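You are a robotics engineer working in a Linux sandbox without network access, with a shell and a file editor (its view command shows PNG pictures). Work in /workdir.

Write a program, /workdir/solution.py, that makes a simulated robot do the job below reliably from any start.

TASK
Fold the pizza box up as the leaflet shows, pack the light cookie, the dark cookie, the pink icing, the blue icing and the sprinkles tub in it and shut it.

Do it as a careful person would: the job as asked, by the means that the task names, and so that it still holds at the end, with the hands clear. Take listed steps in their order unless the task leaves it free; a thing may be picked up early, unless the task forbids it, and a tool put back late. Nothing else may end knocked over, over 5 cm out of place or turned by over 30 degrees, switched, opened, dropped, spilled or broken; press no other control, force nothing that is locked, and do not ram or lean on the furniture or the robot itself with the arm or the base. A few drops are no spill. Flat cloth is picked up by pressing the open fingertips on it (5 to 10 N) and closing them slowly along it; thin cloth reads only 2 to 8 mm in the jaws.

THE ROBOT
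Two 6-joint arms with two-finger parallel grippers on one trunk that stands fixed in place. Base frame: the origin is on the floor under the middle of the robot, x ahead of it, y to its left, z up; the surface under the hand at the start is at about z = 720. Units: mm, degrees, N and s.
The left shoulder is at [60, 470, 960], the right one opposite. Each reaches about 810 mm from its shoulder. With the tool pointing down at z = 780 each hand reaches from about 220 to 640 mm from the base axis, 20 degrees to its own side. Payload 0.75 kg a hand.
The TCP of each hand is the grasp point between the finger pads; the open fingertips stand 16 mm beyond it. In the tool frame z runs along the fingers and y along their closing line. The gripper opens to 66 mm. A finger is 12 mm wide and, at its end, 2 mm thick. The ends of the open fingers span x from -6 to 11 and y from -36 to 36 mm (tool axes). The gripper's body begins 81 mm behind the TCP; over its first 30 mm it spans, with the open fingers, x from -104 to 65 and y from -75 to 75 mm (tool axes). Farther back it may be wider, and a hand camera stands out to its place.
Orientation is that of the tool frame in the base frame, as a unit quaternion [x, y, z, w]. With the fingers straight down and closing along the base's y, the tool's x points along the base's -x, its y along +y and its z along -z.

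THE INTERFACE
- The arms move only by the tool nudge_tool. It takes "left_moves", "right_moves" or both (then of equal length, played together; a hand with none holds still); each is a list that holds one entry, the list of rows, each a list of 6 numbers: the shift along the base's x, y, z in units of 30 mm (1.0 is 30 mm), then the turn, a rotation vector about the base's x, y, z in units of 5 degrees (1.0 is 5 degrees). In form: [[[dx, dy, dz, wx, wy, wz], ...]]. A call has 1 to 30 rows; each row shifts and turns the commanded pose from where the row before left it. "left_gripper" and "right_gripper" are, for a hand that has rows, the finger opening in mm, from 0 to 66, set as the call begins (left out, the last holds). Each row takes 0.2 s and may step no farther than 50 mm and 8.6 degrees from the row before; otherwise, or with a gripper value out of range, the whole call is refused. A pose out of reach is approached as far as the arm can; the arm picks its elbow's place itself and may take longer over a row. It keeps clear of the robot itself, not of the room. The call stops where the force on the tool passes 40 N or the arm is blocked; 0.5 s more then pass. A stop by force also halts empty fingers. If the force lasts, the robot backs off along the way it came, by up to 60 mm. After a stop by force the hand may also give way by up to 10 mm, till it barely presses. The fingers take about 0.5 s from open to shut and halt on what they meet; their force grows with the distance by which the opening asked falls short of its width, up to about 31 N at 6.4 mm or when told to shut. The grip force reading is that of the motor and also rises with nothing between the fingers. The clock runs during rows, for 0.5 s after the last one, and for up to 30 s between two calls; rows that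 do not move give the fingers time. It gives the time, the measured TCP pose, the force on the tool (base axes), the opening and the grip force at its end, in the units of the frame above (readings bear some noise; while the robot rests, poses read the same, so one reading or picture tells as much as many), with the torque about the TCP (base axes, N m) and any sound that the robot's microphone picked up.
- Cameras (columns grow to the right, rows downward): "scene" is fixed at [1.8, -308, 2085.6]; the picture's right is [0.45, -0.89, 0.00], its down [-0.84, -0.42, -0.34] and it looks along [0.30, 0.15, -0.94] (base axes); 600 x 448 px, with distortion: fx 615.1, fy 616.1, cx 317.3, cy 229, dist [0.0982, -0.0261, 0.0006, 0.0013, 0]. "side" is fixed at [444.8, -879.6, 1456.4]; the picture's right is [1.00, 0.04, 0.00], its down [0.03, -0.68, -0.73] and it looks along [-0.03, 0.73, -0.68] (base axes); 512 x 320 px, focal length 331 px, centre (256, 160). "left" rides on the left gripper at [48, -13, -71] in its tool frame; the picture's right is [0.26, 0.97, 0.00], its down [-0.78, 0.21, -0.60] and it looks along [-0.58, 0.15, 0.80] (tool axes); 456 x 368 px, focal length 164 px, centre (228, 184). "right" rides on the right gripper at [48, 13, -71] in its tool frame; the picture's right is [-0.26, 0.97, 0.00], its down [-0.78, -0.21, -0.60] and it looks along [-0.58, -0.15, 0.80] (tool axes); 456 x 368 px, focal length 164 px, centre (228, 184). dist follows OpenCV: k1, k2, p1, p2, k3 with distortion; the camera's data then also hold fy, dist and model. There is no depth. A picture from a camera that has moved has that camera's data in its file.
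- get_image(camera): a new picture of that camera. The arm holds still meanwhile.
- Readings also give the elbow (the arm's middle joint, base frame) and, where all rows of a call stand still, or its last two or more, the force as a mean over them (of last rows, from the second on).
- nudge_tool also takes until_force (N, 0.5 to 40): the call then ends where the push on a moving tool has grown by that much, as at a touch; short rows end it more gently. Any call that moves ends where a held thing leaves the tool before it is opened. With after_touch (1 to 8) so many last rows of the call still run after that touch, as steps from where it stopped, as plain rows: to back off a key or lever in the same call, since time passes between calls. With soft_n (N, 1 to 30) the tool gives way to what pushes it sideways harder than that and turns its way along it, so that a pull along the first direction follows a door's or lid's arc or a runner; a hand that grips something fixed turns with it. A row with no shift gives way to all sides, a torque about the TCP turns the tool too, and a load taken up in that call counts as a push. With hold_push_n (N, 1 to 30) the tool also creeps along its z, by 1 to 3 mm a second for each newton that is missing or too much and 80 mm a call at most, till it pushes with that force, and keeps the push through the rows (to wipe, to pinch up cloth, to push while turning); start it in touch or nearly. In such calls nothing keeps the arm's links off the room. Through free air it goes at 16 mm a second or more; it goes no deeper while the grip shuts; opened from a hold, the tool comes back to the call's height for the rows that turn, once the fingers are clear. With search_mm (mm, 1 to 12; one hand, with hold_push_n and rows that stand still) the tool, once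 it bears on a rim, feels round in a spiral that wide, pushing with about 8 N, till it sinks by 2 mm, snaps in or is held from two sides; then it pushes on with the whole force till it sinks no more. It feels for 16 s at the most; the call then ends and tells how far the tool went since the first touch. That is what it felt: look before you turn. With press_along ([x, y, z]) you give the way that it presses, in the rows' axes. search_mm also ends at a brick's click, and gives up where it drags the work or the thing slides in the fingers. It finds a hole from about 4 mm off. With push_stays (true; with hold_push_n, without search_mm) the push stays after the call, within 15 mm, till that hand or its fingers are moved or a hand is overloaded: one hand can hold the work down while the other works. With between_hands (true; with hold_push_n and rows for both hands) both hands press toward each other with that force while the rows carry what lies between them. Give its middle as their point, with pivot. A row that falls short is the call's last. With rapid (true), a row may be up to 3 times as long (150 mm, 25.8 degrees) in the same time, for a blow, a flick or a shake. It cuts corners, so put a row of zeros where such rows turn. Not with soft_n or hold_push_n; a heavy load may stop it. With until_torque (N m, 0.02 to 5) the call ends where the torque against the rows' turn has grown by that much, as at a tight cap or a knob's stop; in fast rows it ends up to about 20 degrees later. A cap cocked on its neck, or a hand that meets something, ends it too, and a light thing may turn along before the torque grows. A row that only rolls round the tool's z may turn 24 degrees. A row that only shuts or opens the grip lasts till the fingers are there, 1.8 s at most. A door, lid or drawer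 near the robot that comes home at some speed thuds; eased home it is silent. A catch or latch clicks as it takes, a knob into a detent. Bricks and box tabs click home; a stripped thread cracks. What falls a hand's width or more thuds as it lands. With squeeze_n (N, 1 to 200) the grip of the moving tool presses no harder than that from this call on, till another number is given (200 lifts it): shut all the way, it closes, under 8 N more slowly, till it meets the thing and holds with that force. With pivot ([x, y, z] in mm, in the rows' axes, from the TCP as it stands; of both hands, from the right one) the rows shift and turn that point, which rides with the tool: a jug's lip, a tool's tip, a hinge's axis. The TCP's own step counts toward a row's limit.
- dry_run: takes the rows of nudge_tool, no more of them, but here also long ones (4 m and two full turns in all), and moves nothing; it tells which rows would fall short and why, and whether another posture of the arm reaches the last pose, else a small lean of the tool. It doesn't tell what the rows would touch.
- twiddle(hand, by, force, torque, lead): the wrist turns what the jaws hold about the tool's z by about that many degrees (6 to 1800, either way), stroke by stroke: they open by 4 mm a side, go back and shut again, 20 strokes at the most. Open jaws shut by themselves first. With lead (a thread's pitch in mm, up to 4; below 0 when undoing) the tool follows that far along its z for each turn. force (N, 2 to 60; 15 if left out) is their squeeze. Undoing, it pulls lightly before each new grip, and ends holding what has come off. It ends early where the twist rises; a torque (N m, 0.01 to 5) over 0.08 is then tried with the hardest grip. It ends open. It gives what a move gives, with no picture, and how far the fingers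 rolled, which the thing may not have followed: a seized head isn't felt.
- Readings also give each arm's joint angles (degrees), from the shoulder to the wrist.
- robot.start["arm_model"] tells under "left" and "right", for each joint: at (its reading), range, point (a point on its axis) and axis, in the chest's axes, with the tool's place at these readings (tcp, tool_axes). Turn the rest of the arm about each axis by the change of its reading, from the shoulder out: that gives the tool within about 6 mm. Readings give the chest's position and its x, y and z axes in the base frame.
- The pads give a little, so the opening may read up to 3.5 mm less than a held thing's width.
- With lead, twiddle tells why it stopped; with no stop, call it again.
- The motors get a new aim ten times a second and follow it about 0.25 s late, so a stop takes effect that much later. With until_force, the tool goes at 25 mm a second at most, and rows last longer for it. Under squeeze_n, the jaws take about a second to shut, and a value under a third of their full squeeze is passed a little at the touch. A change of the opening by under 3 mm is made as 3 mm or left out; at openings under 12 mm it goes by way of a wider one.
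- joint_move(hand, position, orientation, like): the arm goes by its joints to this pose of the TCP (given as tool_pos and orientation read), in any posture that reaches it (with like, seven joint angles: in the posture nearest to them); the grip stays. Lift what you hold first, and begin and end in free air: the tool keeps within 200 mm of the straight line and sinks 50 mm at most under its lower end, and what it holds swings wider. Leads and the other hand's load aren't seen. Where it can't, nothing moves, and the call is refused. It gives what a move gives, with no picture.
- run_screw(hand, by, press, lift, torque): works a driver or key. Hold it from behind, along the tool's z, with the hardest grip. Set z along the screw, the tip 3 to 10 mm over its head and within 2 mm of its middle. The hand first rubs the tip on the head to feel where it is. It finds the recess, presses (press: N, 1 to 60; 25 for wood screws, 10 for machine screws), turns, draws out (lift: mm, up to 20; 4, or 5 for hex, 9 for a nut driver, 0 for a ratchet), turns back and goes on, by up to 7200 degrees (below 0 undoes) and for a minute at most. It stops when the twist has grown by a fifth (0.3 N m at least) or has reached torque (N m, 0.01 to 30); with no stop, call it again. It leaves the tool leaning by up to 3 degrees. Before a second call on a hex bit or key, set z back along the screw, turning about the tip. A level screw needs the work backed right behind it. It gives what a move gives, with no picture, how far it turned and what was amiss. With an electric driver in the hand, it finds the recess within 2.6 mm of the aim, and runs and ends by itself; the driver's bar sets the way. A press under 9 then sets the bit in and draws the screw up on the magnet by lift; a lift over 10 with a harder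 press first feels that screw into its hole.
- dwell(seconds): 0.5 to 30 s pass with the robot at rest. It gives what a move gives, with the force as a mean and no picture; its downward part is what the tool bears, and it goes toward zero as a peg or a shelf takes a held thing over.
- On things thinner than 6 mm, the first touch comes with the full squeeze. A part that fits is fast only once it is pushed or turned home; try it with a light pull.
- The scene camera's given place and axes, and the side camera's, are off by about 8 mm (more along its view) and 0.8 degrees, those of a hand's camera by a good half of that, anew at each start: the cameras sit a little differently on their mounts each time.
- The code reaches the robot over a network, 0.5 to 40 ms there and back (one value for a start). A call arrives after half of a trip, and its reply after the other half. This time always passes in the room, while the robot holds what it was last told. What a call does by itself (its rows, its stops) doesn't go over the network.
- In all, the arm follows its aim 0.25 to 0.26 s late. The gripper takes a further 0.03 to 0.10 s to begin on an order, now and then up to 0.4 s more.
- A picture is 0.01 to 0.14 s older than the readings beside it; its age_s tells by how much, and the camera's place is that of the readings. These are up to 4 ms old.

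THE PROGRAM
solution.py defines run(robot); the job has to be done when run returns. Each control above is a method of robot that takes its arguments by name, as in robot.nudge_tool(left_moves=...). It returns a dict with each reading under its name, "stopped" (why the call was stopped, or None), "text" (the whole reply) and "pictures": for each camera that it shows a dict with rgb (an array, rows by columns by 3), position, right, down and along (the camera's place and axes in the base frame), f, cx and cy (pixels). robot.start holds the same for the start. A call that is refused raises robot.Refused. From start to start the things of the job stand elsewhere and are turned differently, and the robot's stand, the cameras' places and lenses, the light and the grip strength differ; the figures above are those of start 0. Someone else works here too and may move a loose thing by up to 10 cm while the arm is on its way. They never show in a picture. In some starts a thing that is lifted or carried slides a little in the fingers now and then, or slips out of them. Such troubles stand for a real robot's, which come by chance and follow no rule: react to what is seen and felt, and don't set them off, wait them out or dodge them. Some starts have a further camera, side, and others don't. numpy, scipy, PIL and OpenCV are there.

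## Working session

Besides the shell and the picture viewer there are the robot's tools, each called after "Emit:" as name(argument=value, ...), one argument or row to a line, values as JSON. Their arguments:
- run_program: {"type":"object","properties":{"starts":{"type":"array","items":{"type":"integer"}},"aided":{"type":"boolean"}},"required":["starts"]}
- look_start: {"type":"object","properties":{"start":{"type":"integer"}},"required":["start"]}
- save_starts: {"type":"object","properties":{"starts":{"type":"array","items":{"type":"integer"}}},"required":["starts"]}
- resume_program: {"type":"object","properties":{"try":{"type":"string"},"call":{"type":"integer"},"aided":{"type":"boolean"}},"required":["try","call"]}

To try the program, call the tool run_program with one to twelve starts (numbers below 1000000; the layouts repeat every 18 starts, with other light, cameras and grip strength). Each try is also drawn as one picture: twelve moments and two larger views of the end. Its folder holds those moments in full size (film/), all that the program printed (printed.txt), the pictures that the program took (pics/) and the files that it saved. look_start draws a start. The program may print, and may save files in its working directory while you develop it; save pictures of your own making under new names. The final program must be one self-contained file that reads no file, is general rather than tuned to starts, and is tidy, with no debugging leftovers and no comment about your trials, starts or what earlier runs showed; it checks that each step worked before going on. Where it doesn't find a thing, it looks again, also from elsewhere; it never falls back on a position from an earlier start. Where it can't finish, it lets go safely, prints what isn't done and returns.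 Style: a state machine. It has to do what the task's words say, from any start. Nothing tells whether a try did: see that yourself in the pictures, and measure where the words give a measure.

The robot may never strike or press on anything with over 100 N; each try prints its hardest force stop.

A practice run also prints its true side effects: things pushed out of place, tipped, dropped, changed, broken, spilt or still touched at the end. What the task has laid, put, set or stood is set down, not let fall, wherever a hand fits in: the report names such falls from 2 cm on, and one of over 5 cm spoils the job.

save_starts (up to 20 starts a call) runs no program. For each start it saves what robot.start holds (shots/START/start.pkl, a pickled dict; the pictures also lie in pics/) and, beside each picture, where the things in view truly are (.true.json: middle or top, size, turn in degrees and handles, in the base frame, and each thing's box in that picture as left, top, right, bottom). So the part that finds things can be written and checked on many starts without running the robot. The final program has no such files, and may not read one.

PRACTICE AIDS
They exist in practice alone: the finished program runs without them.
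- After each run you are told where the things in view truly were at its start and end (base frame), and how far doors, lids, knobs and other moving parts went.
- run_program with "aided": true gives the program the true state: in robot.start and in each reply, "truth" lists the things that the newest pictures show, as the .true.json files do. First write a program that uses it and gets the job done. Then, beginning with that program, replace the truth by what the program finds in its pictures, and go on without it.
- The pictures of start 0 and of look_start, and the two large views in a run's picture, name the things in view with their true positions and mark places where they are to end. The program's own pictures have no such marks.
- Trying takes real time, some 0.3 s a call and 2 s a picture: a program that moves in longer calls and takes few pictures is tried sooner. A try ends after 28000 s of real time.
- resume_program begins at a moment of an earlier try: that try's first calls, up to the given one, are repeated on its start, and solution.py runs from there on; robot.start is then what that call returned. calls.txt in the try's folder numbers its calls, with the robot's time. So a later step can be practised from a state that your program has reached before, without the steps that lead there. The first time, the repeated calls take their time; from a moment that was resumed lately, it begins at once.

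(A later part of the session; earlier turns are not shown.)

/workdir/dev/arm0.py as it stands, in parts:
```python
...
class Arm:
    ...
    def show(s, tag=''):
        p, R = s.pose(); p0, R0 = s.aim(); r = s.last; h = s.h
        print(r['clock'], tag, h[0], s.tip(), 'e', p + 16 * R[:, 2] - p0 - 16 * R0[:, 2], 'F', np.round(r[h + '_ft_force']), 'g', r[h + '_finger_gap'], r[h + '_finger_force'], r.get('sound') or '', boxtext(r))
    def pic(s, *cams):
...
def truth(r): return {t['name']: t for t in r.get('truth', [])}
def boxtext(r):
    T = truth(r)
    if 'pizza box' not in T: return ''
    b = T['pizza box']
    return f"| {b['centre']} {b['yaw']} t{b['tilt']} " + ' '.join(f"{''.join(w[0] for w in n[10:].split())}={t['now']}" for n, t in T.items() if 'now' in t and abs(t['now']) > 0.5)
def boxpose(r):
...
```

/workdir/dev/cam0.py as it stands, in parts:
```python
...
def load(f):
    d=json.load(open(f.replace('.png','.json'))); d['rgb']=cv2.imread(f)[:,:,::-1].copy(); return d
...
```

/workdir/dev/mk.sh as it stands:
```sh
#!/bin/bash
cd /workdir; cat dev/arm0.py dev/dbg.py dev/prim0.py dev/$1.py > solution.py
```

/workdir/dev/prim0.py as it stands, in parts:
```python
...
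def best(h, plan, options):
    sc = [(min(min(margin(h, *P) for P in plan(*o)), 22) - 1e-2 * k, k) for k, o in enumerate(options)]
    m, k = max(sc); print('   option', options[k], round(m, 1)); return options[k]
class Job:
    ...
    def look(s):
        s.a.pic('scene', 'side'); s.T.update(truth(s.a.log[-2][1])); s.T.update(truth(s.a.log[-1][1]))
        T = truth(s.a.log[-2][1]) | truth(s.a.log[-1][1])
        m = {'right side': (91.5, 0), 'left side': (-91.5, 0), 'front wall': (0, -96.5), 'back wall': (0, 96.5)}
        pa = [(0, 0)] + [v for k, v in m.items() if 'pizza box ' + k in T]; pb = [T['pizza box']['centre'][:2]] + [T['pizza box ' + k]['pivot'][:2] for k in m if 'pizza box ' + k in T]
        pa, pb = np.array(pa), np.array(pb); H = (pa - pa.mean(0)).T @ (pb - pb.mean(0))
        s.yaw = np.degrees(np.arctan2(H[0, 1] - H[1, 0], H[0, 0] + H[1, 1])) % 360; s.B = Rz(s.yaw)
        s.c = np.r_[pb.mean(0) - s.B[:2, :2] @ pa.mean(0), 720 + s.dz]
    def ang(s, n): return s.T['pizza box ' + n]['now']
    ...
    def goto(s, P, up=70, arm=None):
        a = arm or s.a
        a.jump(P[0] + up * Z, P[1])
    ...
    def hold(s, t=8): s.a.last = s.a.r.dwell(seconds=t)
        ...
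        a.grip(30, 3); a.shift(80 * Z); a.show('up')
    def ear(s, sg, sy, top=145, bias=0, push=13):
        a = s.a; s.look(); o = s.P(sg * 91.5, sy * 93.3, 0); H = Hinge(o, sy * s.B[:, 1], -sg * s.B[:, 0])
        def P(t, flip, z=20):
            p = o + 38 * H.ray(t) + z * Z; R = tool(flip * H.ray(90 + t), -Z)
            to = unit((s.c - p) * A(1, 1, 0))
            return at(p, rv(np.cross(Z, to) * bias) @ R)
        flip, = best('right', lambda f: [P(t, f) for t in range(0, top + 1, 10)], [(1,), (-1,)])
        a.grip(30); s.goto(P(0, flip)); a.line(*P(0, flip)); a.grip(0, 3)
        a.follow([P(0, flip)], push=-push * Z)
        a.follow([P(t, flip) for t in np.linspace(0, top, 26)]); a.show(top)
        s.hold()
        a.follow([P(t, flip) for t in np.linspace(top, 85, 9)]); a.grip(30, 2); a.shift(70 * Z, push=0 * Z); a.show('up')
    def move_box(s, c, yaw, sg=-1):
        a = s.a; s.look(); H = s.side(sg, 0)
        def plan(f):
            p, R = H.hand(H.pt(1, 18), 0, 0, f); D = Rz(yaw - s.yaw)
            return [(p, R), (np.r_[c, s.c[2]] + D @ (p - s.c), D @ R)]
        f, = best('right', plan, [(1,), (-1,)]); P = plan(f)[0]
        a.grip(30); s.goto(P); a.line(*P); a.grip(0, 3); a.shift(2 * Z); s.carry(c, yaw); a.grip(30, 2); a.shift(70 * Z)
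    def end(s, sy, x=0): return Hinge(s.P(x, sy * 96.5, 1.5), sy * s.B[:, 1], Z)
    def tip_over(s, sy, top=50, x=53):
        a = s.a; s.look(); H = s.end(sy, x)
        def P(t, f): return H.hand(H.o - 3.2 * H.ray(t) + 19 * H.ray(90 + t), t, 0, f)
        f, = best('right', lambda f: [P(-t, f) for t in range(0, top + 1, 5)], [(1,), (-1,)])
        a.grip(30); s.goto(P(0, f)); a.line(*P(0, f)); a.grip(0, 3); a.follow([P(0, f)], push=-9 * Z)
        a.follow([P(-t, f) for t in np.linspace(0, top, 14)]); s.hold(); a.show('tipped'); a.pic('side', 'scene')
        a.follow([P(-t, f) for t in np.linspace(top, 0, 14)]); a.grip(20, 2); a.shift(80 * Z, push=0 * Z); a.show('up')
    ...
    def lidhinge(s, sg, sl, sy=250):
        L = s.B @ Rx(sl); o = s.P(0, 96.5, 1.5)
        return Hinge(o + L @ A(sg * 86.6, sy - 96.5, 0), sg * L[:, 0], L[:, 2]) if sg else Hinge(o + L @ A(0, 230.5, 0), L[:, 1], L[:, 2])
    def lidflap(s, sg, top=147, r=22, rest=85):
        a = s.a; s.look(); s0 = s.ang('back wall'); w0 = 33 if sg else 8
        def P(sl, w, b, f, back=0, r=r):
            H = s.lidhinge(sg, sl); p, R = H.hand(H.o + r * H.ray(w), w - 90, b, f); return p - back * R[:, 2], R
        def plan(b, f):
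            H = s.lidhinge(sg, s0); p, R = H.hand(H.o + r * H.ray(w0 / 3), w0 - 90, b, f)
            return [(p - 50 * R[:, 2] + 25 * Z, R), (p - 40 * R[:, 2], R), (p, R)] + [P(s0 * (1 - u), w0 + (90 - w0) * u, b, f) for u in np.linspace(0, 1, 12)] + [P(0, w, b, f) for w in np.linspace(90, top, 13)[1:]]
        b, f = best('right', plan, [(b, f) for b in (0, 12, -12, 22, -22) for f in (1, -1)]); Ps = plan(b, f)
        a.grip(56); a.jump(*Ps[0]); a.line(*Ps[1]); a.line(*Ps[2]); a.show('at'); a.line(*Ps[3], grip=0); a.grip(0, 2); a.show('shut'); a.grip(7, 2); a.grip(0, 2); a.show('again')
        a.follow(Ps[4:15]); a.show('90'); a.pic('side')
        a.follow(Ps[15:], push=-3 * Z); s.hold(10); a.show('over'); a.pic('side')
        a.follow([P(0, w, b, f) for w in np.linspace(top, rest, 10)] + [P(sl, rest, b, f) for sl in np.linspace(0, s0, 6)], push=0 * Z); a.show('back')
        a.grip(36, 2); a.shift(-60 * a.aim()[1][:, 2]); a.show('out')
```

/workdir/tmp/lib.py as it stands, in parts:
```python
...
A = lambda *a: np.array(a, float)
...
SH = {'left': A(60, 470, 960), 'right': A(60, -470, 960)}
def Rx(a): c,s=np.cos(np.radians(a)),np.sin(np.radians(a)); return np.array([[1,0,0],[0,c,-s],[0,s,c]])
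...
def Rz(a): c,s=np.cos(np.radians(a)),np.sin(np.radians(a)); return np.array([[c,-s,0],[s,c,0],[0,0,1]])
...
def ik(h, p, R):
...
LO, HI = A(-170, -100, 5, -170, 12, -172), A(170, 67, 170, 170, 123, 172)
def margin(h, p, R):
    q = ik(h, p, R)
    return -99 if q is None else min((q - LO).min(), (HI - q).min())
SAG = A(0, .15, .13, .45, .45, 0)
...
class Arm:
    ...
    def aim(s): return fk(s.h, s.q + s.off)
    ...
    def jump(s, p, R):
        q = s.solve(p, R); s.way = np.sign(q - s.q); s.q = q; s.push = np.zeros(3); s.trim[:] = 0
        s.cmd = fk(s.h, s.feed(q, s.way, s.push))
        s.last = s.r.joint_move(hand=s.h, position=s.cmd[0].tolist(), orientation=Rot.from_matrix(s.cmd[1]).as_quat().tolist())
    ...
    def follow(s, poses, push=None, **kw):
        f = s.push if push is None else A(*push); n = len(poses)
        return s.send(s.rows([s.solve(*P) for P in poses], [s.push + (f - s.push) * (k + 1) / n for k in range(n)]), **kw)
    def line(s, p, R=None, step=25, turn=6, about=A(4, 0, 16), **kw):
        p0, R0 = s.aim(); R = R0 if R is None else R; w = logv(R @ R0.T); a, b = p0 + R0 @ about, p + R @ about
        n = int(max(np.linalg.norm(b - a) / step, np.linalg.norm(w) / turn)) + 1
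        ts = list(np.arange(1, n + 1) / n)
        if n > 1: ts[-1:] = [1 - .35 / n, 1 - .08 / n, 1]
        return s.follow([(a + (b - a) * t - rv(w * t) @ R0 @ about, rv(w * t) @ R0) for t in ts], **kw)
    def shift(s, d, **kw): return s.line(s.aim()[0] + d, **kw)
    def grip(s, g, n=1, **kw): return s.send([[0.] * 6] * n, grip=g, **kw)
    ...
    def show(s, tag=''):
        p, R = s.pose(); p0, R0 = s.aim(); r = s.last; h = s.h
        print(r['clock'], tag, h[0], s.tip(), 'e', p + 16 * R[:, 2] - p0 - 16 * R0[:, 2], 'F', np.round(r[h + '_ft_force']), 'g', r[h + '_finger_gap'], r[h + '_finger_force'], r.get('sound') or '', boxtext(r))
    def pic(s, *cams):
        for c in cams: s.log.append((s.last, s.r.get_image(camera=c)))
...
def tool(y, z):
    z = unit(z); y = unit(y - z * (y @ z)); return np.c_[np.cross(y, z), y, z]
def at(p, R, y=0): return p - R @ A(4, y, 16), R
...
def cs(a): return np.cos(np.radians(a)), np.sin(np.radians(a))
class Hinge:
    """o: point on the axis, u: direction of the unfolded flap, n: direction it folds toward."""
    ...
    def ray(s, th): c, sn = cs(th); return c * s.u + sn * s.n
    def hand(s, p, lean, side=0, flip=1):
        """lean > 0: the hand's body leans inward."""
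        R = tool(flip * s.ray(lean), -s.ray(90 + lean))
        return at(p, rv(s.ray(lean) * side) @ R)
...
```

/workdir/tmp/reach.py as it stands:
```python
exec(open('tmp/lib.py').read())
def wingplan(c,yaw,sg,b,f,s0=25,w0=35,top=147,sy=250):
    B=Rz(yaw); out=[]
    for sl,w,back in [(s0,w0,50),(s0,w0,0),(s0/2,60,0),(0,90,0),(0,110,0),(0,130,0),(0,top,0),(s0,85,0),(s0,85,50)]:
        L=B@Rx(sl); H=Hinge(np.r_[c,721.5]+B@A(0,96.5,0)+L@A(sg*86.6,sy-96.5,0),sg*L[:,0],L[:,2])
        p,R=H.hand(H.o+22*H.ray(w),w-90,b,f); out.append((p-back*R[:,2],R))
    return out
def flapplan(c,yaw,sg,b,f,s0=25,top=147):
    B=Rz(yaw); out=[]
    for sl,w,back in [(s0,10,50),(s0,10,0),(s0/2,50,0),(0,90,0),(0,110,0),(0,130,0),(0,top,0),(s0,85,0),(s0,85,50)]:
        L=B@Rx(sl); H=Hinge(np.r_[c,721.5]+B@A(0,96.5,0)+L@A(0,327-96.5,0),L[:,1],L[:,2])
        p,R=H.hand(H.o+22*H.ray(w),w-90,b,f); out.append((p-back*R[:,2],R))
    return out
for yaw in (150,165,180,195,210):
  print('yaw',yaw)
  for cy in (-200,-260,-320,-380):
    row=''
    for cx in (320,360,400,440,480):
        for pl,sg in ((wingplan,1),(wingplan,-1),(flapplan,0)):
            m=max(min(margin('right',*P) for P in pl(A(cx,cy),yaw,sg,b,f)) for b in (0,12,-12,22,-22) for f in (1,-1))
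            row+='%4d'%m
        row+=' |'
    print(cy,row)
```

View /workdir/tmp/a.png

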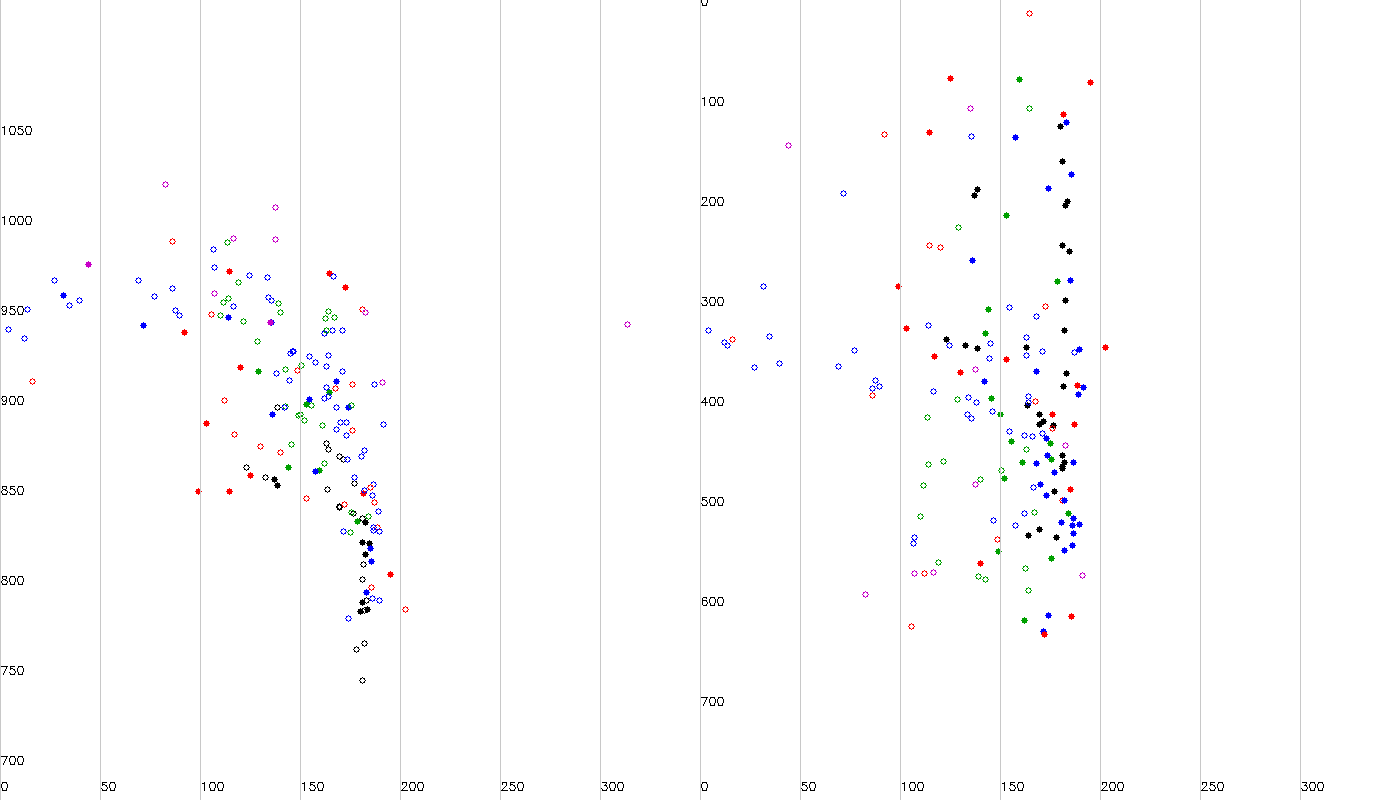

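```bash
cd /workdir; python3 - <<'E'
s=open('dev/arm0.py').read()
s=s.replace("    return -99 if q is None else min((q - LO).min(), (HI - q).min())","    return -99 if q is None else min((q - LO).min(), (HI - q).min(), ((p + HULL @ R.T)[:, 0].min() - 200) / 2)")
s=s.replace("def margin(h, p, R):","HULL = A((4, 33, 16), (4, -33, 16), (0, 75, -90), (0, -75, -90), (-108, 0, -95), (65, 0, -90), (0, 0, -200))\ndef margin(h, p, R):")
open('dev/arm0.py','w').write(s)
s=open('tmp/reach.py').read()
s=s.replace("(150,165,180,195,210)","(120,135,150,165)").replace("(320,360,400,440,480)","(360,400,440,480)").replace("(-200,-260,-320,-380)","(-200,-240,-280,-320)")
open('tmp/reach.py','w').write(s)
E
cat dev/arm0.py dev/prim0.py > tmp/lib.py; python3 tmp/reach.py
```

```text
yaw 120
-200  -64 -43-121 | -44 -23-101 | -24  -3 -81 |  -4   8 -61 |
-240  -64 -43-121 | -44 -23-101 | -24  -3 -81 |  -4   8 -61 |
-280  -64 -43-121 | -44 -23-101 | -24  -3 -81 |  -4   8 -61 |
-320  -64 -43-121 | -44 -23-101 | -24  -3 -81 |  -4   6 -61 |
yaw 135
-200  -72 -26 -82 | -52  -6 -62 | -32   4 -42 | -12   7 -22 |
-240  -72 -26 -82 | -52  -6 -62 | -32   3 -42 | -12   5 -22 |
-280  -72 -26 -82 | -52  -6 -62 | -32   1 -42 | -12   2 -22 |
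-320  -72 -26 -82 | -52  -6 -62 | -32  -1 -42 | -12  -1 -22 |
yaw 150
-200  -76  -4 -34 | -56  -3 -14 | -36  -4   5 | -16  -7  14 |
-240  -76  -4 -34 | -56  -4 -14 | -36  -5   5 | -16  -7  15 |
-280  -76  -4 -34 | -56  -4 -14 | -36  -5   5 | -16   0  15 |
-320  -76  -4 -34 | -56  -6 -14 | -36  -4   5 | -16  -7  15 |
yaw 165
-200  -77  -6  17 | -57   4  20 | -37 -99  17 | -17 -99  17 |
-240  -77  -7  17 | -57   1  21 | -37 -99  18 | -17 -99  18 |
-280  -77  -7  17 | -57  -1  22 | -37 -99  19 | -17 -99  19 |
-320  -77  -7  17 | -57  -7  22 | -37 -99  21 | -17 -99  19 |
```

```bash
cd /workdir; cat > tmp/body3.py <<'E'
exec(open('tmp/lib.py').read())
rows=pickle.load(open('tmp/body.pkl','rb'))
HULL = A((4, 33, 16, 5), (4, -33, 16, 5), (0, 70, -90, 18), (0, -70, -90, 18), (-90, 0, -95, 32), (55, 0, -85, 25), (0,0,-130,45), (0, 0, -200, 40))
def clear(h,p,R):
    P=p+HULL[:,:3]@R.T
    beam=np.hypot(np.maximum(P[:,0]-150,0),np.maximum(P[:,2]-833,0))-30
    base=np.hypot(P[:,0]-60,P[:,1]-SH[h][1])-110
    tr=np.hypot(np.maximum(P[:,0]-120,0),np.maximum(abs(P[:,1])-80,0))-30
    return np.array([beam,base,tr])-HULL[:,3]
r=[]
for h,pp,R,q,w in rows:
    c=clear(h,pp+SH[h],R); k=np.unravel_index(c.argmin(),c.shape); r.append((c.min(),k,(pp+SH[h]).round(),q.round()))
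v=np.array([x[0] for x in r]); print(np.percentile(v,[0,5,25,50,75,90,95,100]))
for x in sorted(r,key=lambda x:-x[0])[:16]: print(round(x[0]),int(x[1][0]),int(x[1][1]),x[2],x[3])
E
python3 tmp/body3.py
```

```text
[-71.1 -62.  -27.3 -13.2  -4.5   0.3   4.2  15.9]
16 0 0 [ 233. -230.  805.] [ 53.  13. 128.   2.  44.  -9.]
15 0 0 [ 229. -265.  823.] [ 45.  -1. 145.  16.  26. -78.]
10 0 1 [223. 365. 821.] [-32.  -7. 151.  -1.  37.  19.]
9 0 5 [ 223. -192.  816.] [ 65.  12. 126. -12.  42.  47.]
8 1 0 [200. 543. 870.] [ 12.   1. 138.  13.  75. -92.]
8 0 0 [ 195. -506.  859.] [  12.    6.  142.  -19.   75. -103.]
6 0 0 [226. 336. 812.] [ -30.   -1.  147.  -15.   37. -101.]
6 0 5 [206. 361. 811.] [-42.  -4. 152.   8.  37. -65.]
4 1 2 [227. 339. 823.] [-36.  -9. 153.  -5.  29. -81.]
4 0 3 [264. 501. 791.] [  7.  -2. 157.   5.  16. 112.]
4 0 5 [ 230. -425.  784.] [  2.   4. 154.  22.  31. -59.]
4 0 0 [ 219. -283.  822.] [  30.    6.  140.   33.   47. -121.]
3 2 5 [221. -73. 817.] [ 68.  27. 100.  -1.  52.  36.]
2 1 2 [ 208. -425.  865.] [ -23.   12.  141.   30.   80. -131.]
2 0 4 [ 336. -392.  796.] [ 50.  25. 142. -76.  55. -53.]
1 0 0 [212. 258. 850.] [-45.  -8. 146. -24.  32. -67.]
```

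```bash
cd /workdir; python3 - <<'E'
s=open('dev/arm0.py').read()
a=s.index("HULL = "); b=s.index("SAG = ")
s=s[:a]+'''HULL = A((4, 33, 16, 20), (4, -33, 16, 20), (0, 70, -90, 22), (0, -70, -90, 22), (-90, 0, -95, 35), (55, 0, -85, 32), (0, 0, -130, 45), (0, 0, -200, 40))
def margin(h, p, R):
    q = ik(h, p, R)
    if q is None: return -99
    x, y, z = (p + HULL[:, :3] @ R.T).T
    beam = np.hypot(np.maximum(x - 150, 0), np.maximum(z - 833, 0)) - 30
    base = np.hypot(x - 60, y - SH[h][1]) - 110
    trunk = np.hypot(np.maximum(x - 120, 0), np.maximum(abs(y) - 80, 0)) - 30
    return min((q - LO).min(), (HI - q).min(), (np.array([beam, base, trunk]) - HULL[:, 3]).min() / 2)
'''+s[b:]
open('dev/arm0.py','w').write(s)
s=open('tmp/reach.py').read()
s=s.replace("(120,135,150,165)","(135,150,165,180)").replace("(360,400,440,480)","(360,400,440,480,520)").replace("(-200,-240,-280,-320)","(-160,-200,-240,-280,-320)")
open('tmp/reach.py','w').write(s)
E
cat dev/arm0.py dev/prim0.py > tmp/lib.py; python3 tmp/reach.py
```

```text
yaw 135
-160  -31 -27 -53 | -31  -7 -53 | -26   1 -37 | -11   4 -17 |   8   1   2 |
-200  -31 -27 -53 | -29  -7 -49 | -26   1 -30 | -11   4 -10 |   8   0   7 |
-240  -32 -27 -50 | -26  -7 -36 | -26   1 -22 | -11   4  -5 |   8  -1  12 |
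-280  -32 -27 -35 | -26  -7 -26 | -26   1 -22 | -11   2  -5 |   8  -1  12 |
-320  -40 -27 -26 | -29  -7 -25 | -26  -1 -22 | -11  -1  -5 |   8  -8  12 |
yaw 150
-160  -31 -13 -23 | -26  -6  -5 | -26  -3  14 | -15   1  15 |   4  -2  14 |
-200  -31 -13 -13 | -26  -6   4 | -26  -4  17 | -15  -7  17 |   4  -9  16 |
-240  -32 -13 -12 | -26  -6   4 | -26  -6  17 | -15  -7  18 |   4 -99  17 |
-280  -32 -13 -12 | -26  -6   4 | -26  -8  17 | -15   0  18 |   4 -99  18 |
-320  -41 -13 -12 | -32  -6   4 | -26  -9  17 | -15  -7  19 |   4 -99  19 |
yaw 165
-160  -29 -13  19 | -26  -4  19 | -24 -99  16 |  -9 -99  16 |   4 -99  12 |
-200  -31 -10  20 | -26   0  20 | -24 -99  17 |  -9 -99  17 |   5 -99  13 |
-240  -32  -9  21 | -26   0  21 | -24 -99  18 |  -9 -99  18 |   5 -99  15 |
-280  -37  -7  21 | -31  -1  22 | -26 -99  19 |  -9 -99  19 |   5 -99  15 |
-320  -49  -7  17 | -34  -7  22 | -26 -99  21 |  -9 -99  19 |   4 -99  16 |
yaw 180
-160  -28 -99  19 | -25 -99  20 | -14 -99  16 |   1 -99  13 |  -4 -99  13 |
-200  -32 -14  20 | -26 -99  21 | -14 -99  18 |   2 -99  14 |  -5 -99  14 |
-240  -32 -99  21 | -26 -99  22 | -14 -99  19 |   2 -99  15 |  -5 -99  16 |
-280  -38 -99  18 | -26 -99  22 | -14 -99  20 |  -6 -99  15 |  -4 -99  16 |
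-320  -29 -99  16 | -19 -99  17 | -10 -99  14 |  -2 -99  13 |  -4 -99  11 |
```

```bash
cd /workdir; cat > tmp/reach.py <<'E'
exec(open('tmp/lib.py').read())
def hinge(c,yaw,sg,sl,sy=292):
    B=Rz(yaw); L=B@Rx(sl); o=np.r_[c,721.5]+B@A(0,96.5,0)
    return Hinge(o+L@A(sg*86.6,sy-96.5,0),sg*L[:,0],L[:,2]) if sg else Hinge(o+L@A(0,230.5,0),L[:,1],L[:,2])
def wing(c,yaw,sg,b,f,psi=30):
    out=[]
    for sl,w,back in [(52,0,50),(52,0,0),(60,0,0),(60,30,0),(60,60,0),(60,90,0),(60,120,0),(60,147,0),(52,85,50)]:
        H=hinge(c,yaw,sg,sl); L=Rz(yaw)@Rx(sl); ca,sa=cs(psi)
        p,R=at(H.o+25*H.ray(w),tool(f*H.ray(w+90),-ca*L[:,1]-sa*H.ray(w))); out.append((p-back*R[:,2],R))
    return out
def flap(c,yaw,seq,b,f):
    out=[]
    for sl,w,back in seq:
        H=hinge(c,yaw,0,sl); p,R=H.hand(H.o+22*H.ray(w),w-90,b,f); out.append((p-back*R[:,2],R))
    return out
def tip(c,yaw,x,b,f):
    B=Rz(yaw); H=Hinge(np.r_[c,721.5]+B@A(x,96.5,0),B[:,1],Z)
    return [H.hand(H.o-3.2*H.ray(-t)+19*H.ray(90-t),-t,b,f) for t in range(0,51,10)]
UP=[(25,8,50),(25,8,0),(45,0,0),(60,0,0),(75,0,0),(90,0,0),(52,0,50)]
FO=[(52,0,50),(52,0,0),(35,35,0),(18,65,0),(0,100,0),(0,125,0),(0,147,0),(25,85,0),(40,85,0),(40,85,50)]
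def M(f,bs=(0,12,-12,22,-22)): return max(min(margin('right',*P) for P in f(b,fl)) for b in bs for fl in (1,-1))
for yaw in (165,175,185,195):
  print('yaw',yaw)
  for cy in (-160,-220,-280,-340):
    row=''
    for cx in (340,380,420,460):
        c=A(cx,cy)
        v=[max(M(lambda b,f:tip(c,yaw,x,b,f),(0,12,-12)) for x in (53,-53)),M(lambda b,f:flap(c,yaw,UP,b,f)),M(lambda b,f:wing(c,yaw,1,b,f),(0,)),M(lambda b,f:wing(c,yaw,-1,b,f),(0,)),M(lambda b,f:flap(c,yaw,FO,b,f))]
        row+=''.join('%4d'%m for m in v)+' |'
    print(cy,row)
E
python3 tmp/reach.py
```

```text
yaw 165
-160   25  15 -56  16  20 |  26  28 -59  15  20 |  23  33 -54  15  19 |  26  41 -36  15  17 |
-220   27  15 -72  14  21 |  26  27 -60  14  22 |  23  32 -50  14  19 |  28  38 -34   8  19 |
-280   28  15 -60  16  21 |  25  24 -54  14  23 |  26  32 -37   8  20 |  27  38 -17   0  21 |
-340   26  14 -50  12  18 |  24  18 -35   7  23 |  27  26 -18   0  20 |  26  32  -4 -99  21 |
yaw 175
-160   26  33 -60  14  21 |  24  40 -47  14  19 |  27  41 -28   5  19 |  24  38  -9 -99  16 |
-220   26  27 -57  15  23 |  25  35 -38   9  20 |  27  37 -18   0  21 |  24  34   1 -99  18 |
-280   25  27 -42  10  24 |  26  34 -23   3  21 |  27  35  -7 -99  21 |  24  32   9 -99  19 |
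-340   23  19 -31   3  20 |  27  26 -11  -5  18 |  25  30   6 -99  22 |  22  27  23 -99  19 |
yaw 185
-160   26  40 -33   8  19 |  27  37 -13  -2  20 |  24  33   6 -99  17 |  24  32  14 -99  14 |
-220   26  35 -26   4  21 |  27  35  -8 -99  21 |  24  32  10 -99  19 |  24  28  19 -99  16 |
-280   26  33 -18   0  20 |  26  31   1 -99  20 |  23  27  19 -99  20 |  24  23  25 -99  17 |
-340   25  26 -10  -9  17 |  25  24   7 -99  21 |  22  20  26 -99  20 |  22  15  29 -99  16 |
yaw 195
-160   26  35  -5 -99  21 |  23  31  14 -99  18 |  24  26  20 -99  15 |  20  21  20 -99  16 |
-220   26  31   0 -99  20 |  23  27  19 -99  20 |  23  22  26 -99  17 |  20  17  26 -99  17 |
-280   26  26   0 -99  20 |  23  22  20 -99  21 |  21  16  30 -99  17 |  19   9  25 -99  18 |
-340   25  19  11 -99  17 |  21  13  29 -99  14 |  20   7  29 -99  12 |  18  -2  24 -99  14 |
```

```bash
cd /workdir; python3 - <<'E'
s=open('dev/prim0.py').read()
s=s[:s.index("    def lidflap(s")]
s=s.replace('''    def tip_over(s, sy, top=50, x=53):
        a = s.a; s.look(); H = s.end(sy, x)
        def P(t, f): return H.hand(H.o - 3.2 * H.ray(t) + 19 * H.ray(90 + t), t, 0, f)
        f, = best('right', lambda f: [P(-t, f) for t in range(0, top + 1, 5)], [(1,), (-1,)])
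''','''    def tip_over(s, sy, top=50, x=60):
        a = s.a; s.look(); H = s.end(sy, x)
        def P(t, f): return H.hand(H.o - 3.2 * H.ray(t) + 19 * H.ray(90 + t), t, *f)
        f, = best('right', lambda f: [P(-t, f) for t in range(0, top + 1, 5)], [((b, f),) for b in (0, 12, -12) for f in (1, -1)])
''')
s+='''    def flap_pose(s, sl, w, b, f, back=0, r=22, short=0):
        H = s.lidhinge(0, sl); p, R = H.hand(H.o + r * H.ray(w) - short * H.u, w - 90, b, f); return p - back * R[:, 2], R
    def back_up(s):
        a = s.a; s.look(); s0 = s.ang('back wall') + s.ang('lid') * .8
        def plan(b, f): return [s.flap_pose(s0, 5, b, f, 50), s.flap_pose(s0, 5, b, f)] + [s.flap_pose(s0 + (92 - s0) * u, 5 * (1 - u), b, f, short=2 * u) for u in np.linspace(0, 1, 22)]
        b, f = best('right', plan, [(b, f) for b in (0, 12, -12, 22, -22) for f in (1, -1)]); Ps = plan(b, f)
        a.grip(56); a.jump(*Ps[0]); a.line(*Ps[1]); a.show('at'); a.grip(0, 3); a.show('shut')
        a.follow(Ps[2:13], push=-3 * Z); a.show('half'); a.follow(Ps[13:]); s.hold(); a.show('top'); a.pic('side')
        a.follow(Ps[:10:-1], push=0 * Z); a.grip(40, 2); a.show('free'); a.shift(-55 * a.aim()[1][:, 2]); a.show('out')
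    def wing(s, sg, top=147, r=25, rest=85, up=10):
        a = s.a; s.look(); s0 = s.ang('back wall') + s.ang('lid') * .8
        def P(sl, w, psi, f, back=0):
            H = s.lidhinge(sg, sl, 290); L = s.B @ Rx(sl); ca, sa = cs(psi)
            p, R = at(H.o + r * H.ray(w), tool(f * H.ray(w + 90), -ca * L[:, 1] - sa * H.ray(w))); return p + back * L[:, 1], R
        def plan(psi, f): return [P(s0, 0, psi, f, 55), P(s0, 0, psi, f), P(s0 + up, 0, psi, f, -2)] + [P(s0 + up, w, psi, f, -2) for w in np.linspace(0, top, 25)]
        psi, f = best('right', plan, [(b, f) for b in (30, 22, 15) for f in (1, -1)]); Ps = plan(psi, f)
        a.grip(40); a.jump(*Ps[0]); a.line(*Ps[1]); a.show('at'); a.grip(0, 3); a.show('shut')
        a.line(*Ps[2], push=-6 * (s.B @ Rx(s0 + up))[:, 1]); a.show('push')
        for k in range(3, 28, 5): a.follow(Ps[k:k + 5]); a.show(k)
        s.hold(10); a.show('over'); a.pic('side', 'scene')
        a.follow([P(s0 + up * (1 - u), top + (rest - top) * u, psi, f) for u in np.linspace(0, 1, 11)], push=0 * Z); a.show('back')
        a.grip(36, 2); a.line(*P(s0, rest, psi, f, 60)); a.show('out')
'''
open('dev/prim0.py','w').write(s)
E
cat > dev/e7.py <<'E'
def run(robot):
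    s = Job(robot); a = s.a
    a.shift(40 * Z); s.move_box((405, -260), 185, 1); s.tip_over(1); s.back_up(); s.wing(1)
E
dev/mk.sh e7
```

```text
(no output)
```

Emit:
resume_program(
  try="032_start13",
  call=263,
  aided=true,
)

```text
start 13: the program crashed; ended at 486 s after 28 calls; force stops 1, the hardest at 40 N; side effects: none; picture: runs/035_start13/film.png
truly, at the start (base frame, mm): pizza box middle [358.0, -161.0, 721.0], turned -180.0 degrees; light cookie middle [331.0, 256.0, 732.0], turned -92.0 degrees; pizza box inside top [358.0, -163.0, 723.0], turned -180.0 degrees; dark cookie middle [341.0, 179.0, 732.0], turned -72.0 degrees; pink icing middle [418.0, 253.0, 735.0], turned -92.0 degrees; blue icing middle [426.0, 176.0, 735.0], turned -92.0 degrees; sprinkles tub middle [500.0, 212.0, 735.0], turned -92.0 degrees; pizza box right front ear middle [242.0, -39.0, 721.0], turned to -0.0 degrees (shut 90.0, open 0.0); pizza box front wall middle [358.0, -40.0, 721.0], turned to -0.0 degrees (shut 90.0, open 0.0); pizza box wall top middle [358.0, -13.0, 721.0], turned to -0.0 degrees (shut 90.0, open 0.0); pizza box inner wall middle [358.0, 14.0, 721.0], turned to 0.0 degrees (shut 90.0, open 0.0); pizza box right side middle [243.0, -162.0, 721.0], turned to 0.0 degrees (shut 90.0, open 0.0); teal party tray middle [412.0, 215.0, 725.0], turned -92.0 degrees; pizza box left front ear middle [473.0, -38.0, 721.0], turned to -0.0 degrees (shut 90.0, open 0.0); pizza box left side middle [474.0, -161.0, 721.0], turned to 0.0 degrees (shut 90.0, open 0.0); pizza box right back ear middle [243.0, -282.0, 721.0], turned to 0.0 degrees (shut 90.0, open 0.0)
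truly, at the end (base frame, mm): pizza box middle [402.0, -260.0, 721.0], turned -175.0 degrees; light cookie middle [331.0, 256.0, 732.0], turned -92.0 degrees; pizza box inside top [403.0, -262.0, 723.0], turned -175.0 degrees; dark cookie middle [341.0, 179.0, 732.0], turned -72.0 degrees; pink icing middle [418.0, 253.0, 735.0], turned -92.0 degrees; blue icing middle [426.0, 176.0, 735.0], turned -92.0 degrees; sprinkles tub middle [500.0, 212.0, 735.0], turned -92.0 degrees; pizza box right back ear middle [348.0, -362.0, 745.0], turned to 85.0 degrees (shut 90.0, open 0.0); pizza box back wall middle [414.0, -381.0, 722.0], turned to 1.3 degrees (shut 90.0, open 0.0); pizza box right side middle [312.0, -269.0, 746.0], turned to 91.6 degrees (shut 90.0, open 0.0); pizza box left back ear middle [478.0, -354.0, 746.0], turned to 74.5 degrees (shut 90.0, open 0.0); pizza box lid middle [425.0, -495.0, 727.0], turned to 1.5 degrees (shut 90.0, open 0.0); pizza box left side middle [494.0, -252.0, 746.0], turned to 88.5 degrees (shut 90.0, open 0.0); pizza box right lid wing middle [320.0, -509.0, 727.0], turned to 0.5 degrees (shut 90.0, open 0.0); pizza box wall top middle [393.0, -167.0, 770.0], turned to 77.5 degrees (shut 90.0, open 0.0); pizza box right front ear middle [332.0, -173.0, 745.0], turned to 89.6 degrees (shut 90.0, open 0.0)
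truly, parts that move: pizza box right front ear turns from 90 (shut) to 0 (open) degrees: -0 at the start, -0 to 89.6 on the way, 89.6 at the end; pizza box front wall turns from 90 (shut) to 0 (open) degrees: -0 at the start, -0 to 89.5 on the way, 89.5 at the end; pizza box wall top turns from 90 (shut) to 0 (open) degrees: -0 at the start, -0 to 83.5 on the way, 77.5 at the end; pizza box inner wall turns from 90 (shut) to 0 (open) degrees: 0 at the start, 0 to 101.4 on the way, 101.4 at the end; pizza box right side turns from 90 (shut) to 0 (open) degrees: 0 at the start, 0 to 91.7 on the way, 91.6 at the end; pizza box left front ear turns from 90 (shut) to 0 (open) degrees: -0 at the start, -0 to -0 on the way, -0 at the end; pizza box left side turns from 90 (shut) to 0 (open) degrees: 0 at the start, 0 to 88.9 on the way, 88.5 at the end; pizza box right back ear turns from 90 (shut) to 0 (open) degrees: 0 at the start, 0 to 89.8 on the way, 85 at the end
restored /workdir/runs/032_start13/state.pkl 447.7
   option (1,) 13.1
458.3 carried r [ 312.6 -268.3  743.3] e [-0.2 -0.2 -1. ] F [-9. -9.  5.] g 1.9 33.5  | [404.0, -259.0, 723.0] -176.0 t1 rs=89.3 rbe=82.9 iw=95.6 wt=83.5 fw=89.4 ls=88.9 lbe=67.3
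   option ((-12, -1),) 21.9
STOP stopped in row 14 (right hand): the force on the tool passed its limit at 40 N (the readings are from after the stop); the commanded pose is now the measured one
478.8 tipped r [ 352.8 -363.5  753.3] e [ 0.5 -1.1 -0.6] F [ 2. -5.  8.] g 4.8 32.9  | [405.0, -275.0, 785.0] -176.0 t32 rbe=88.8 bw=16.3 rs=91.6 lbe=74.0 l=15.6 ls=88.2 iw=98.1 wt=80.9
485.0 up r [ 355.9 -355.2  826.1] e [5.8 0.6 2.9] F [ 2. -1. -8.] g 19.7 0.0  | [402.0, -260.0, 721.0] -175.0 t0 rbe=85.0 bw=1.3 rs=91.6 lbe=74.5 l=1.5 ls=88.5 wt=77.5 iw=101.4
   option (22, 1) -3.5
Traceback (most recent call last):
  File "solution.py", line 333, in run
    a.shift(40 * Z); s.move_box((405, -260), 185, 1); s.tip_over(1); s.back_up(); s.wing(1)
                                                                     ~~~~~~~~~^^
  File "solution.py", line 315, in back_up
    a.grip(56); a.jump(*Ps[0]); a.line(*Ps[1]); a.show('at'); a.grip(0, 3); a.show('shut')
                ~~~~~~^^^^^^^^
  File "solution.py", line 142, in g
    r = f(s, *a, **k)
  File "solution.py", line 68, in jump
    q = s.solve(p, R); s.way = np.sign(q - s.q); s.q = q; s.push = np.zeros(3); s.trim[:] = 0
  File "solution.py", line 65, in solve
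    assert margin(s.h, p, R) > -3, (p, ik(s.h, p, R))
           ^^^^^^^^^^^^^^^^^^^^^^
AssertionError: (array([ 413.1, -668.9,  745. ]), array([-52.7,  70.4,  71.2,  56.4, 105.5, 118.6]))
```

```bash
cd /workdir; python3 - <<'E'
s=open('dev/prim0.py').read()
a=s.index("    def ear(s"); b=s.index("    def move_box")
s=s[:a]+'''    def ear(s, sg, sy, top=153, push=12, r=44, z=26, hold=8):
        a = s.a; s.look(); o = s.P(sg * 91.5, sy * 93.3, 0); H = Hinge(o, sy * s.B[:, 1], -sg * s.B[:, 0])
        t0 = s.ang(('right' if sg > 0 else 'left') + (' back ear' if sy > 0 else ' front ear'))
        def P(t, flip): return at(o + r * H.ray(t) + z * Z, tool(flip * H.ray(90 + t), -Z))
        flip, = best('right', lambda f: [P(t, f) for t in np.linspace(t0, top, 12)], [(1,), (-1,)])
        a.grip(30); s.goto(P(t0, flip)); a.line(*P(t0, flip)); a.grip(0, 3)
        a.follow([P(t0, flip)], push=-push * Z)
        a.follow([P(t, flip) for t in np.linspace(t0, top, int((top - t0) / 6) + 2)]); a.show(top)
        if hold: s.hold(hold); a.show('held')
        a.follow([P(t, flip) for t in np.linspace(top, .645 * (top - 12), 9)]); a.grip(30, 2); a.shift(70 * Z, push=0 * Z); a.show('up')
'''+s[b:]
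open('dev/prim0.py','w').write(s)
s=open('dev/arm0.py').read()
s=s.replace("for n, t in T.items() if 'now' in t and abs(t['now']) > 0.5)","for n, t in sorted(T.items()) if 'now' in t and abs(t['now']) > 0.5 and not any(k in n for k in MUTE))")
s=s.replace("def boxtext(r):","MUTE = []\ndef boxtext(r):")
s=s.replace("s.tip(), 'e', p + 16 * R[:, 2] - p0 - 16 * R0[:, 2], 'F', np.round(r[h + '_ft_force']), 'g'","str(s.tip().round()).replace('.', ''), 'e', str((p + 16 * R[:, 2] - p0 - 16 * R0[:, 2]).round()).replace('.', ''), 'Fz', round(r[h + '_ft_force'][2]), 'g'")
s=s.replace("{b['centre']} {b['yaw']} t","{[int(v) for v in b['centre']]} {int(b['yaw'] % 360)} t")
open('dev/arm0.py','w').write(s)
E
cat runs/035*/calls.txt | tail -29 | awk '{printf "%s:%s:%s ", $1,$2,substr($4,1,3)}'
cat > dev/e7.py <<'E'
def run(robot):
    s = Job(robot); a = s.a; MUTE[:] = ['front', 'inner', 'side']
    a.shift(40 * Z); s.move_box((405, -260), 185, 1); s.ear(1, 1); s.ear(-1, 1); s.tip_over(1); s.back_up(); s.wing(1)
E
dev/mk.sh e7
```

```text
263:447.7:nud 264:449.0:nud 265:449.1:get 266:449.1:get 267:450.0:nud 268:452.0:joi 269:453.5:nud 270:454.8:nud 271:455.6:nud 272:458.3:nud 273:459.4:nud 274:461.0:nud 275:461.0:get 276:461.0:get 277:461.8:nud 278:463.4:joi 279:464.9:nud 280:466.2:nud 281:466.9:nud 282:470.2:nud 283:478.8:dwe 284:478.8:get 285:478.8:get 286:482.2:nud 287:483.3:nud 288:485.0:nud 289:485.1:get 290:485.1:get 291:486.1:nud 
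```

Emit:
resume_program(
  try="032_start13",
  call=263,
  aided=true,
)

```text
start 13: the program ran to its end; ended at 587 s after 80 calls; force stops 0; side effects: none; picture: runs/036_start13/film.png
truly, at the start (base frame, mm): pizza box middle [358.0, -161.0, 721.0], turned -180.0 degrees; light cookie middle [331.0, 256.0, 732.0], turned -92.0 degrees; pizza box inside top [358.0, -163.0, 723.0], turned -180.0 degrees; dark cookie middle [341.0, 179.0, 732.0], turned -72.0 degrees; pink icing middle [418.0, 253.0, 735.0], turned -92.0 degrees; blue icing middle [426.0, 176.0, 735.0], turned -92.0 degrees; sprinkles tub middle [500.0, 212.0, 735.0], turned -92.0 degrees; pizza box right front ear middle [242.0, -39.0, 721.0], turned to -0.0 degrees (shut 90.0, open 0.0); pizza box front wall middle [358.0, -40.0, 721.0], turned to -0.0 degrees (shut 90.0, open 0.0); pizza box wall top middle [358.0, -13.0, 721.0], turned to -0.0 degrees (shut 90.0, open 0.0); pizza box inner wall middle [358.0, 14.0, 721.0], turned to 0.0 degrees (shut 90.0, open 0.0); pizza box right side middle [243.0, -162.0, 721.0], turned to 0.0 degrees (shut 90.0, open 0.0); teal party tray middle [412.0, 215.0, 725.0], turned -92.0 degrees; pizza box left front ear middle [473.0, -38.0, 721.0], turned to -0.0 degrees (shut 90.0, open 0.0); pizza box left side middle [474.0, -161.0, 721.0], turned to 0.0 degrees (shut 90.0, open 0.0); pizza box right back ear middle [243.0, -282.0, 721.0], turned to 0.0 degrees (shut 90.0, open 0.0)
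truly, at the end (base frame, mm): pizza box middle [400.0, -241.0, 721.0], turned -176.0 degrees; light cookie middle [331.0, 256.0, 732.0], turned -92.0 degrees; pizza box inside top [400.0, -243.0, 723.0], turned -176.0 degrees; dark cookie middle [341.0, 179.0, 732.0], turned -72.0 degrees; pink icing middle [418.0, 253.0, 735.0], turned -92.0 degrees; blue icing middle [426.0, 176.0, 735.0], turned -92.0 degrees; sprinkles tub middle [500.0, 212.0, 735.0], turned -92.0 degrees; pizza box lid flap middle [423.0, -574.0, 803.0], turned to -1.5 degrees (shut 90.0, open 0.0); pizza box right lid wing middle [326.0, -472.0, 787.0], turned to 82.1 degrees (shut 90.0, open 0.0); pizza box lid middle [416.0, -469.0, 768.0], turned to -2.7 degrees (shut 90.0, open 0.0); pizza box left lid wing middle [521.0, -465.0, 769.0], turned to 0.2 degrees (shut 90.0, open 0.0); pizza box back wall middle [408.0, -360.0, 730.0], turned to 21.3 degrees (shut 90.0, open 0.0); pizza box right back ear middle [343.0, -338.0, 745.0], turned to 89.9 degrees (shut 90.0, open 0.0); teal party tray middle [412.0, 215.0, 725.0], turned -92.0 degrees; pizza box left back ear middle [471.0, -331.0, 745.0], turned to 88.0 degrees (shut 90.0, open 0.0); pizza box right side middle [309.0, -247.0, 746.0], turned to 91.6 degrees (shut 90.0, open 0.0)
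truly, parts that move: pizza box right front ear turns from 90 (shut) to 0 (open) degrees: -0 at the start, -0 to -0 on the way, -0 at the end; pizza box front wall turns from 90 (shut) to 0 (open) degrees: -0 at the start, -0 to 89.4 on the way, 89.4 at the end; pizza box wall top turns from 90 (shut) to 0 (open) degrees: -0 at the start, -0 to 83.5 on the way, 83.5 at the end; pizza box inner wall turns from 90 (shut) to 0 (open) degrees: 0 at the start, 0 to 95.6 on the way, 95.6 at the end; pizza box right side turns from 90 (shut) to 0 (open) degrees: 0 at the start, 0 to 91.6 on the way, 91.6 at the end; pizza box left front ear turns from 90 (shut) to 0 (open) degrees: -0 at the start, -0 to -0 on the way, -0 at the end; pizza box left side turns from 90 (shut) to 0 (open) degrees: 0 at the start, 0 to 90.2 on the way, 90.1 at the end; pizza box right back ear turns from 90 (shut) to 0 (open) degrees: 0 at the start, 0 to 152.1 on the way, 89.9 at the end
n ((-12, -1),) 21.9
524.6 tipped r [ 352 -359  738] e [ 2  0 -1] Fz 10 g 1.9 33.0  | [405, -282, 795] 185 t50 bw=49.8 lbe=87.1 rbe=88.3 wt=83.5
531.0 up r [ 349 -343  824] e [0 1 0] Fz -10 g 19.7 0.0  | [402, -248, 721] 185 t0 bw=18.8 lbe=87.1 l=-1.0 rbe=90.0 wt=83.5
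   option (22, -1) 21.0
535.5 at r [ 430 -582  804] e [ 0  1 -0] Fz 4 g 55.7 0.0  | [402, -248, 721] 185 t0 bw=16.7 lbe=87.1 l=-2.0 rbe=90.0
537.0 shut r [ 429 -581  802] e [-0  1 -2] Fz 4 g 1.9 33.0  | [402, -248, 721] 185 t0 bw=18.3 lbe=87.1 l=-1.4 lf=5.1 rbe=90.0
539.7 half r [ 421 -495  925] e [-1 -2 -2] Fz -2 g 1.9 33.3  | [402, -235, 727] 185 t3 bw=39.0 lbe=87.1 l=6.8 lf=6.1 rbe=89.9
551.0 top r [ 410 -334  976] e [1 1 1] Fz -1 g 1.9 32.8  | [405, -185, 725] 184 t2 bw=63.8 lbe=88.0 l=12.8 lf=12.0 rbe=89.9
555.3 free r [ 425 -507  919] e [ 2 -2  2] Fz -1 g 39.8 0.6  | [404, -245, 722] 185 t0 bw=42.1 lbe=88.0 l=3.3 lf=1.8 rbe=89.9
556.8 out r [ 406 -540  958] e [ 1 -2  0] Fz -10 g 39.8 0.0  | [402, -245, 721] 184 t0 bw=21.9 lbe=88.0 l=-1.8 lf=1.4 rbe=89.9
   option (15, 1) 15.2
560.7 at r [ 311 -529  791] e [-0  1 -1] Fz 3 g 39.8 0.0  | [402, -245, 721] 184 t0 bw=21.9 lbe=88.0 l=-1.8 lf=1.4 rbe=89.9
562.0 shut r [ 311 -529  791] e [-1  1 -1] Fz 4 g 1.9 32.6  | [402, -244, 722] 184 t0 bw=21.5 lbe=88.0 l=-2.1 lf=1.4 rbe=89.9
563.3 push r [ 311 -511  821] e [ 1  2 -0] Fz -9 g 1.9 33.3  | [402, -240, 722] 185 t0 bw=29.3 lbe=88.0 lf=1.4 rbe=89.9 rlw=0.8
564.9 3 r [ 311 -505  830] e [-2  3  0] Fz -7 g 1.9 33.7  | [403, -238, 724] 184 t2 bw=26.6 lbe=88.0 l=1.9 lf=1.4 rbe=89.9 rlw=20.7
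566.4 8 r [ 319 -499  839] e [-1  4  0] Fz -8 g 1.9 33.3  | [406, -240, 723] 183 t1 bw=26.4 lbe=88.0 l=3.0 lf=1.4 rbe=89.9 rlw=52.1
567.9 13 r [ 332 -497  843] e [-0  3 -0] Fz 3 g 1.9 33.0  | [406, -242, 721] 184 t0 bw=26.0 lbe=88.0 l=3.8 lf=1.4 rbe=89.9 rlw=84.0
569.5 18 r [ 347 -497  841] e [1 3 0] Fz 4 g 1.9 32.6  | [405, -242, 722] 184 t0 bw=25.9 lbe=88.0 l=4.1 lf=1.4 rbe=89.9 rlw=115.1
571.0 23 r [ 356 -500  834] e [0 4 1] Fz 4 g 2.2 32.9  | [412, -236, 730] 180 t5 bw=22.6 lbe=88.0 l=3.2 lf=-9.8 rbe=89.9 rlw=138.7
581.5 over r [ 357 -500  833] e [2 3 0] Fz 5 g 2.2 33.0  | [414, -236, 731] 180 t5 bw=22.6 lbe=88.0 l=3.0 lf=-9.5 rbe=89.9 rlw=139.0
584.3 back r [ 334 -520  814] e [ 0 -1 -1] Fz 5 g 1.9 32.7  | [400, -241, 735] 184 t6 bw=22.3 lbe=88.0 l=-3.1 lf=-1.5 rbe=89.9 rlw=82.1
587.0 out r [ 339 -576  836] e [ 1 -1 -0] Fz 3 g 35.8 0.1  | [400, -241, 721] 184 t0 bw=21.3 lbe=88.0 l=-2.7 lf=-1.5 rbe=89.9 rlw=82.1
```

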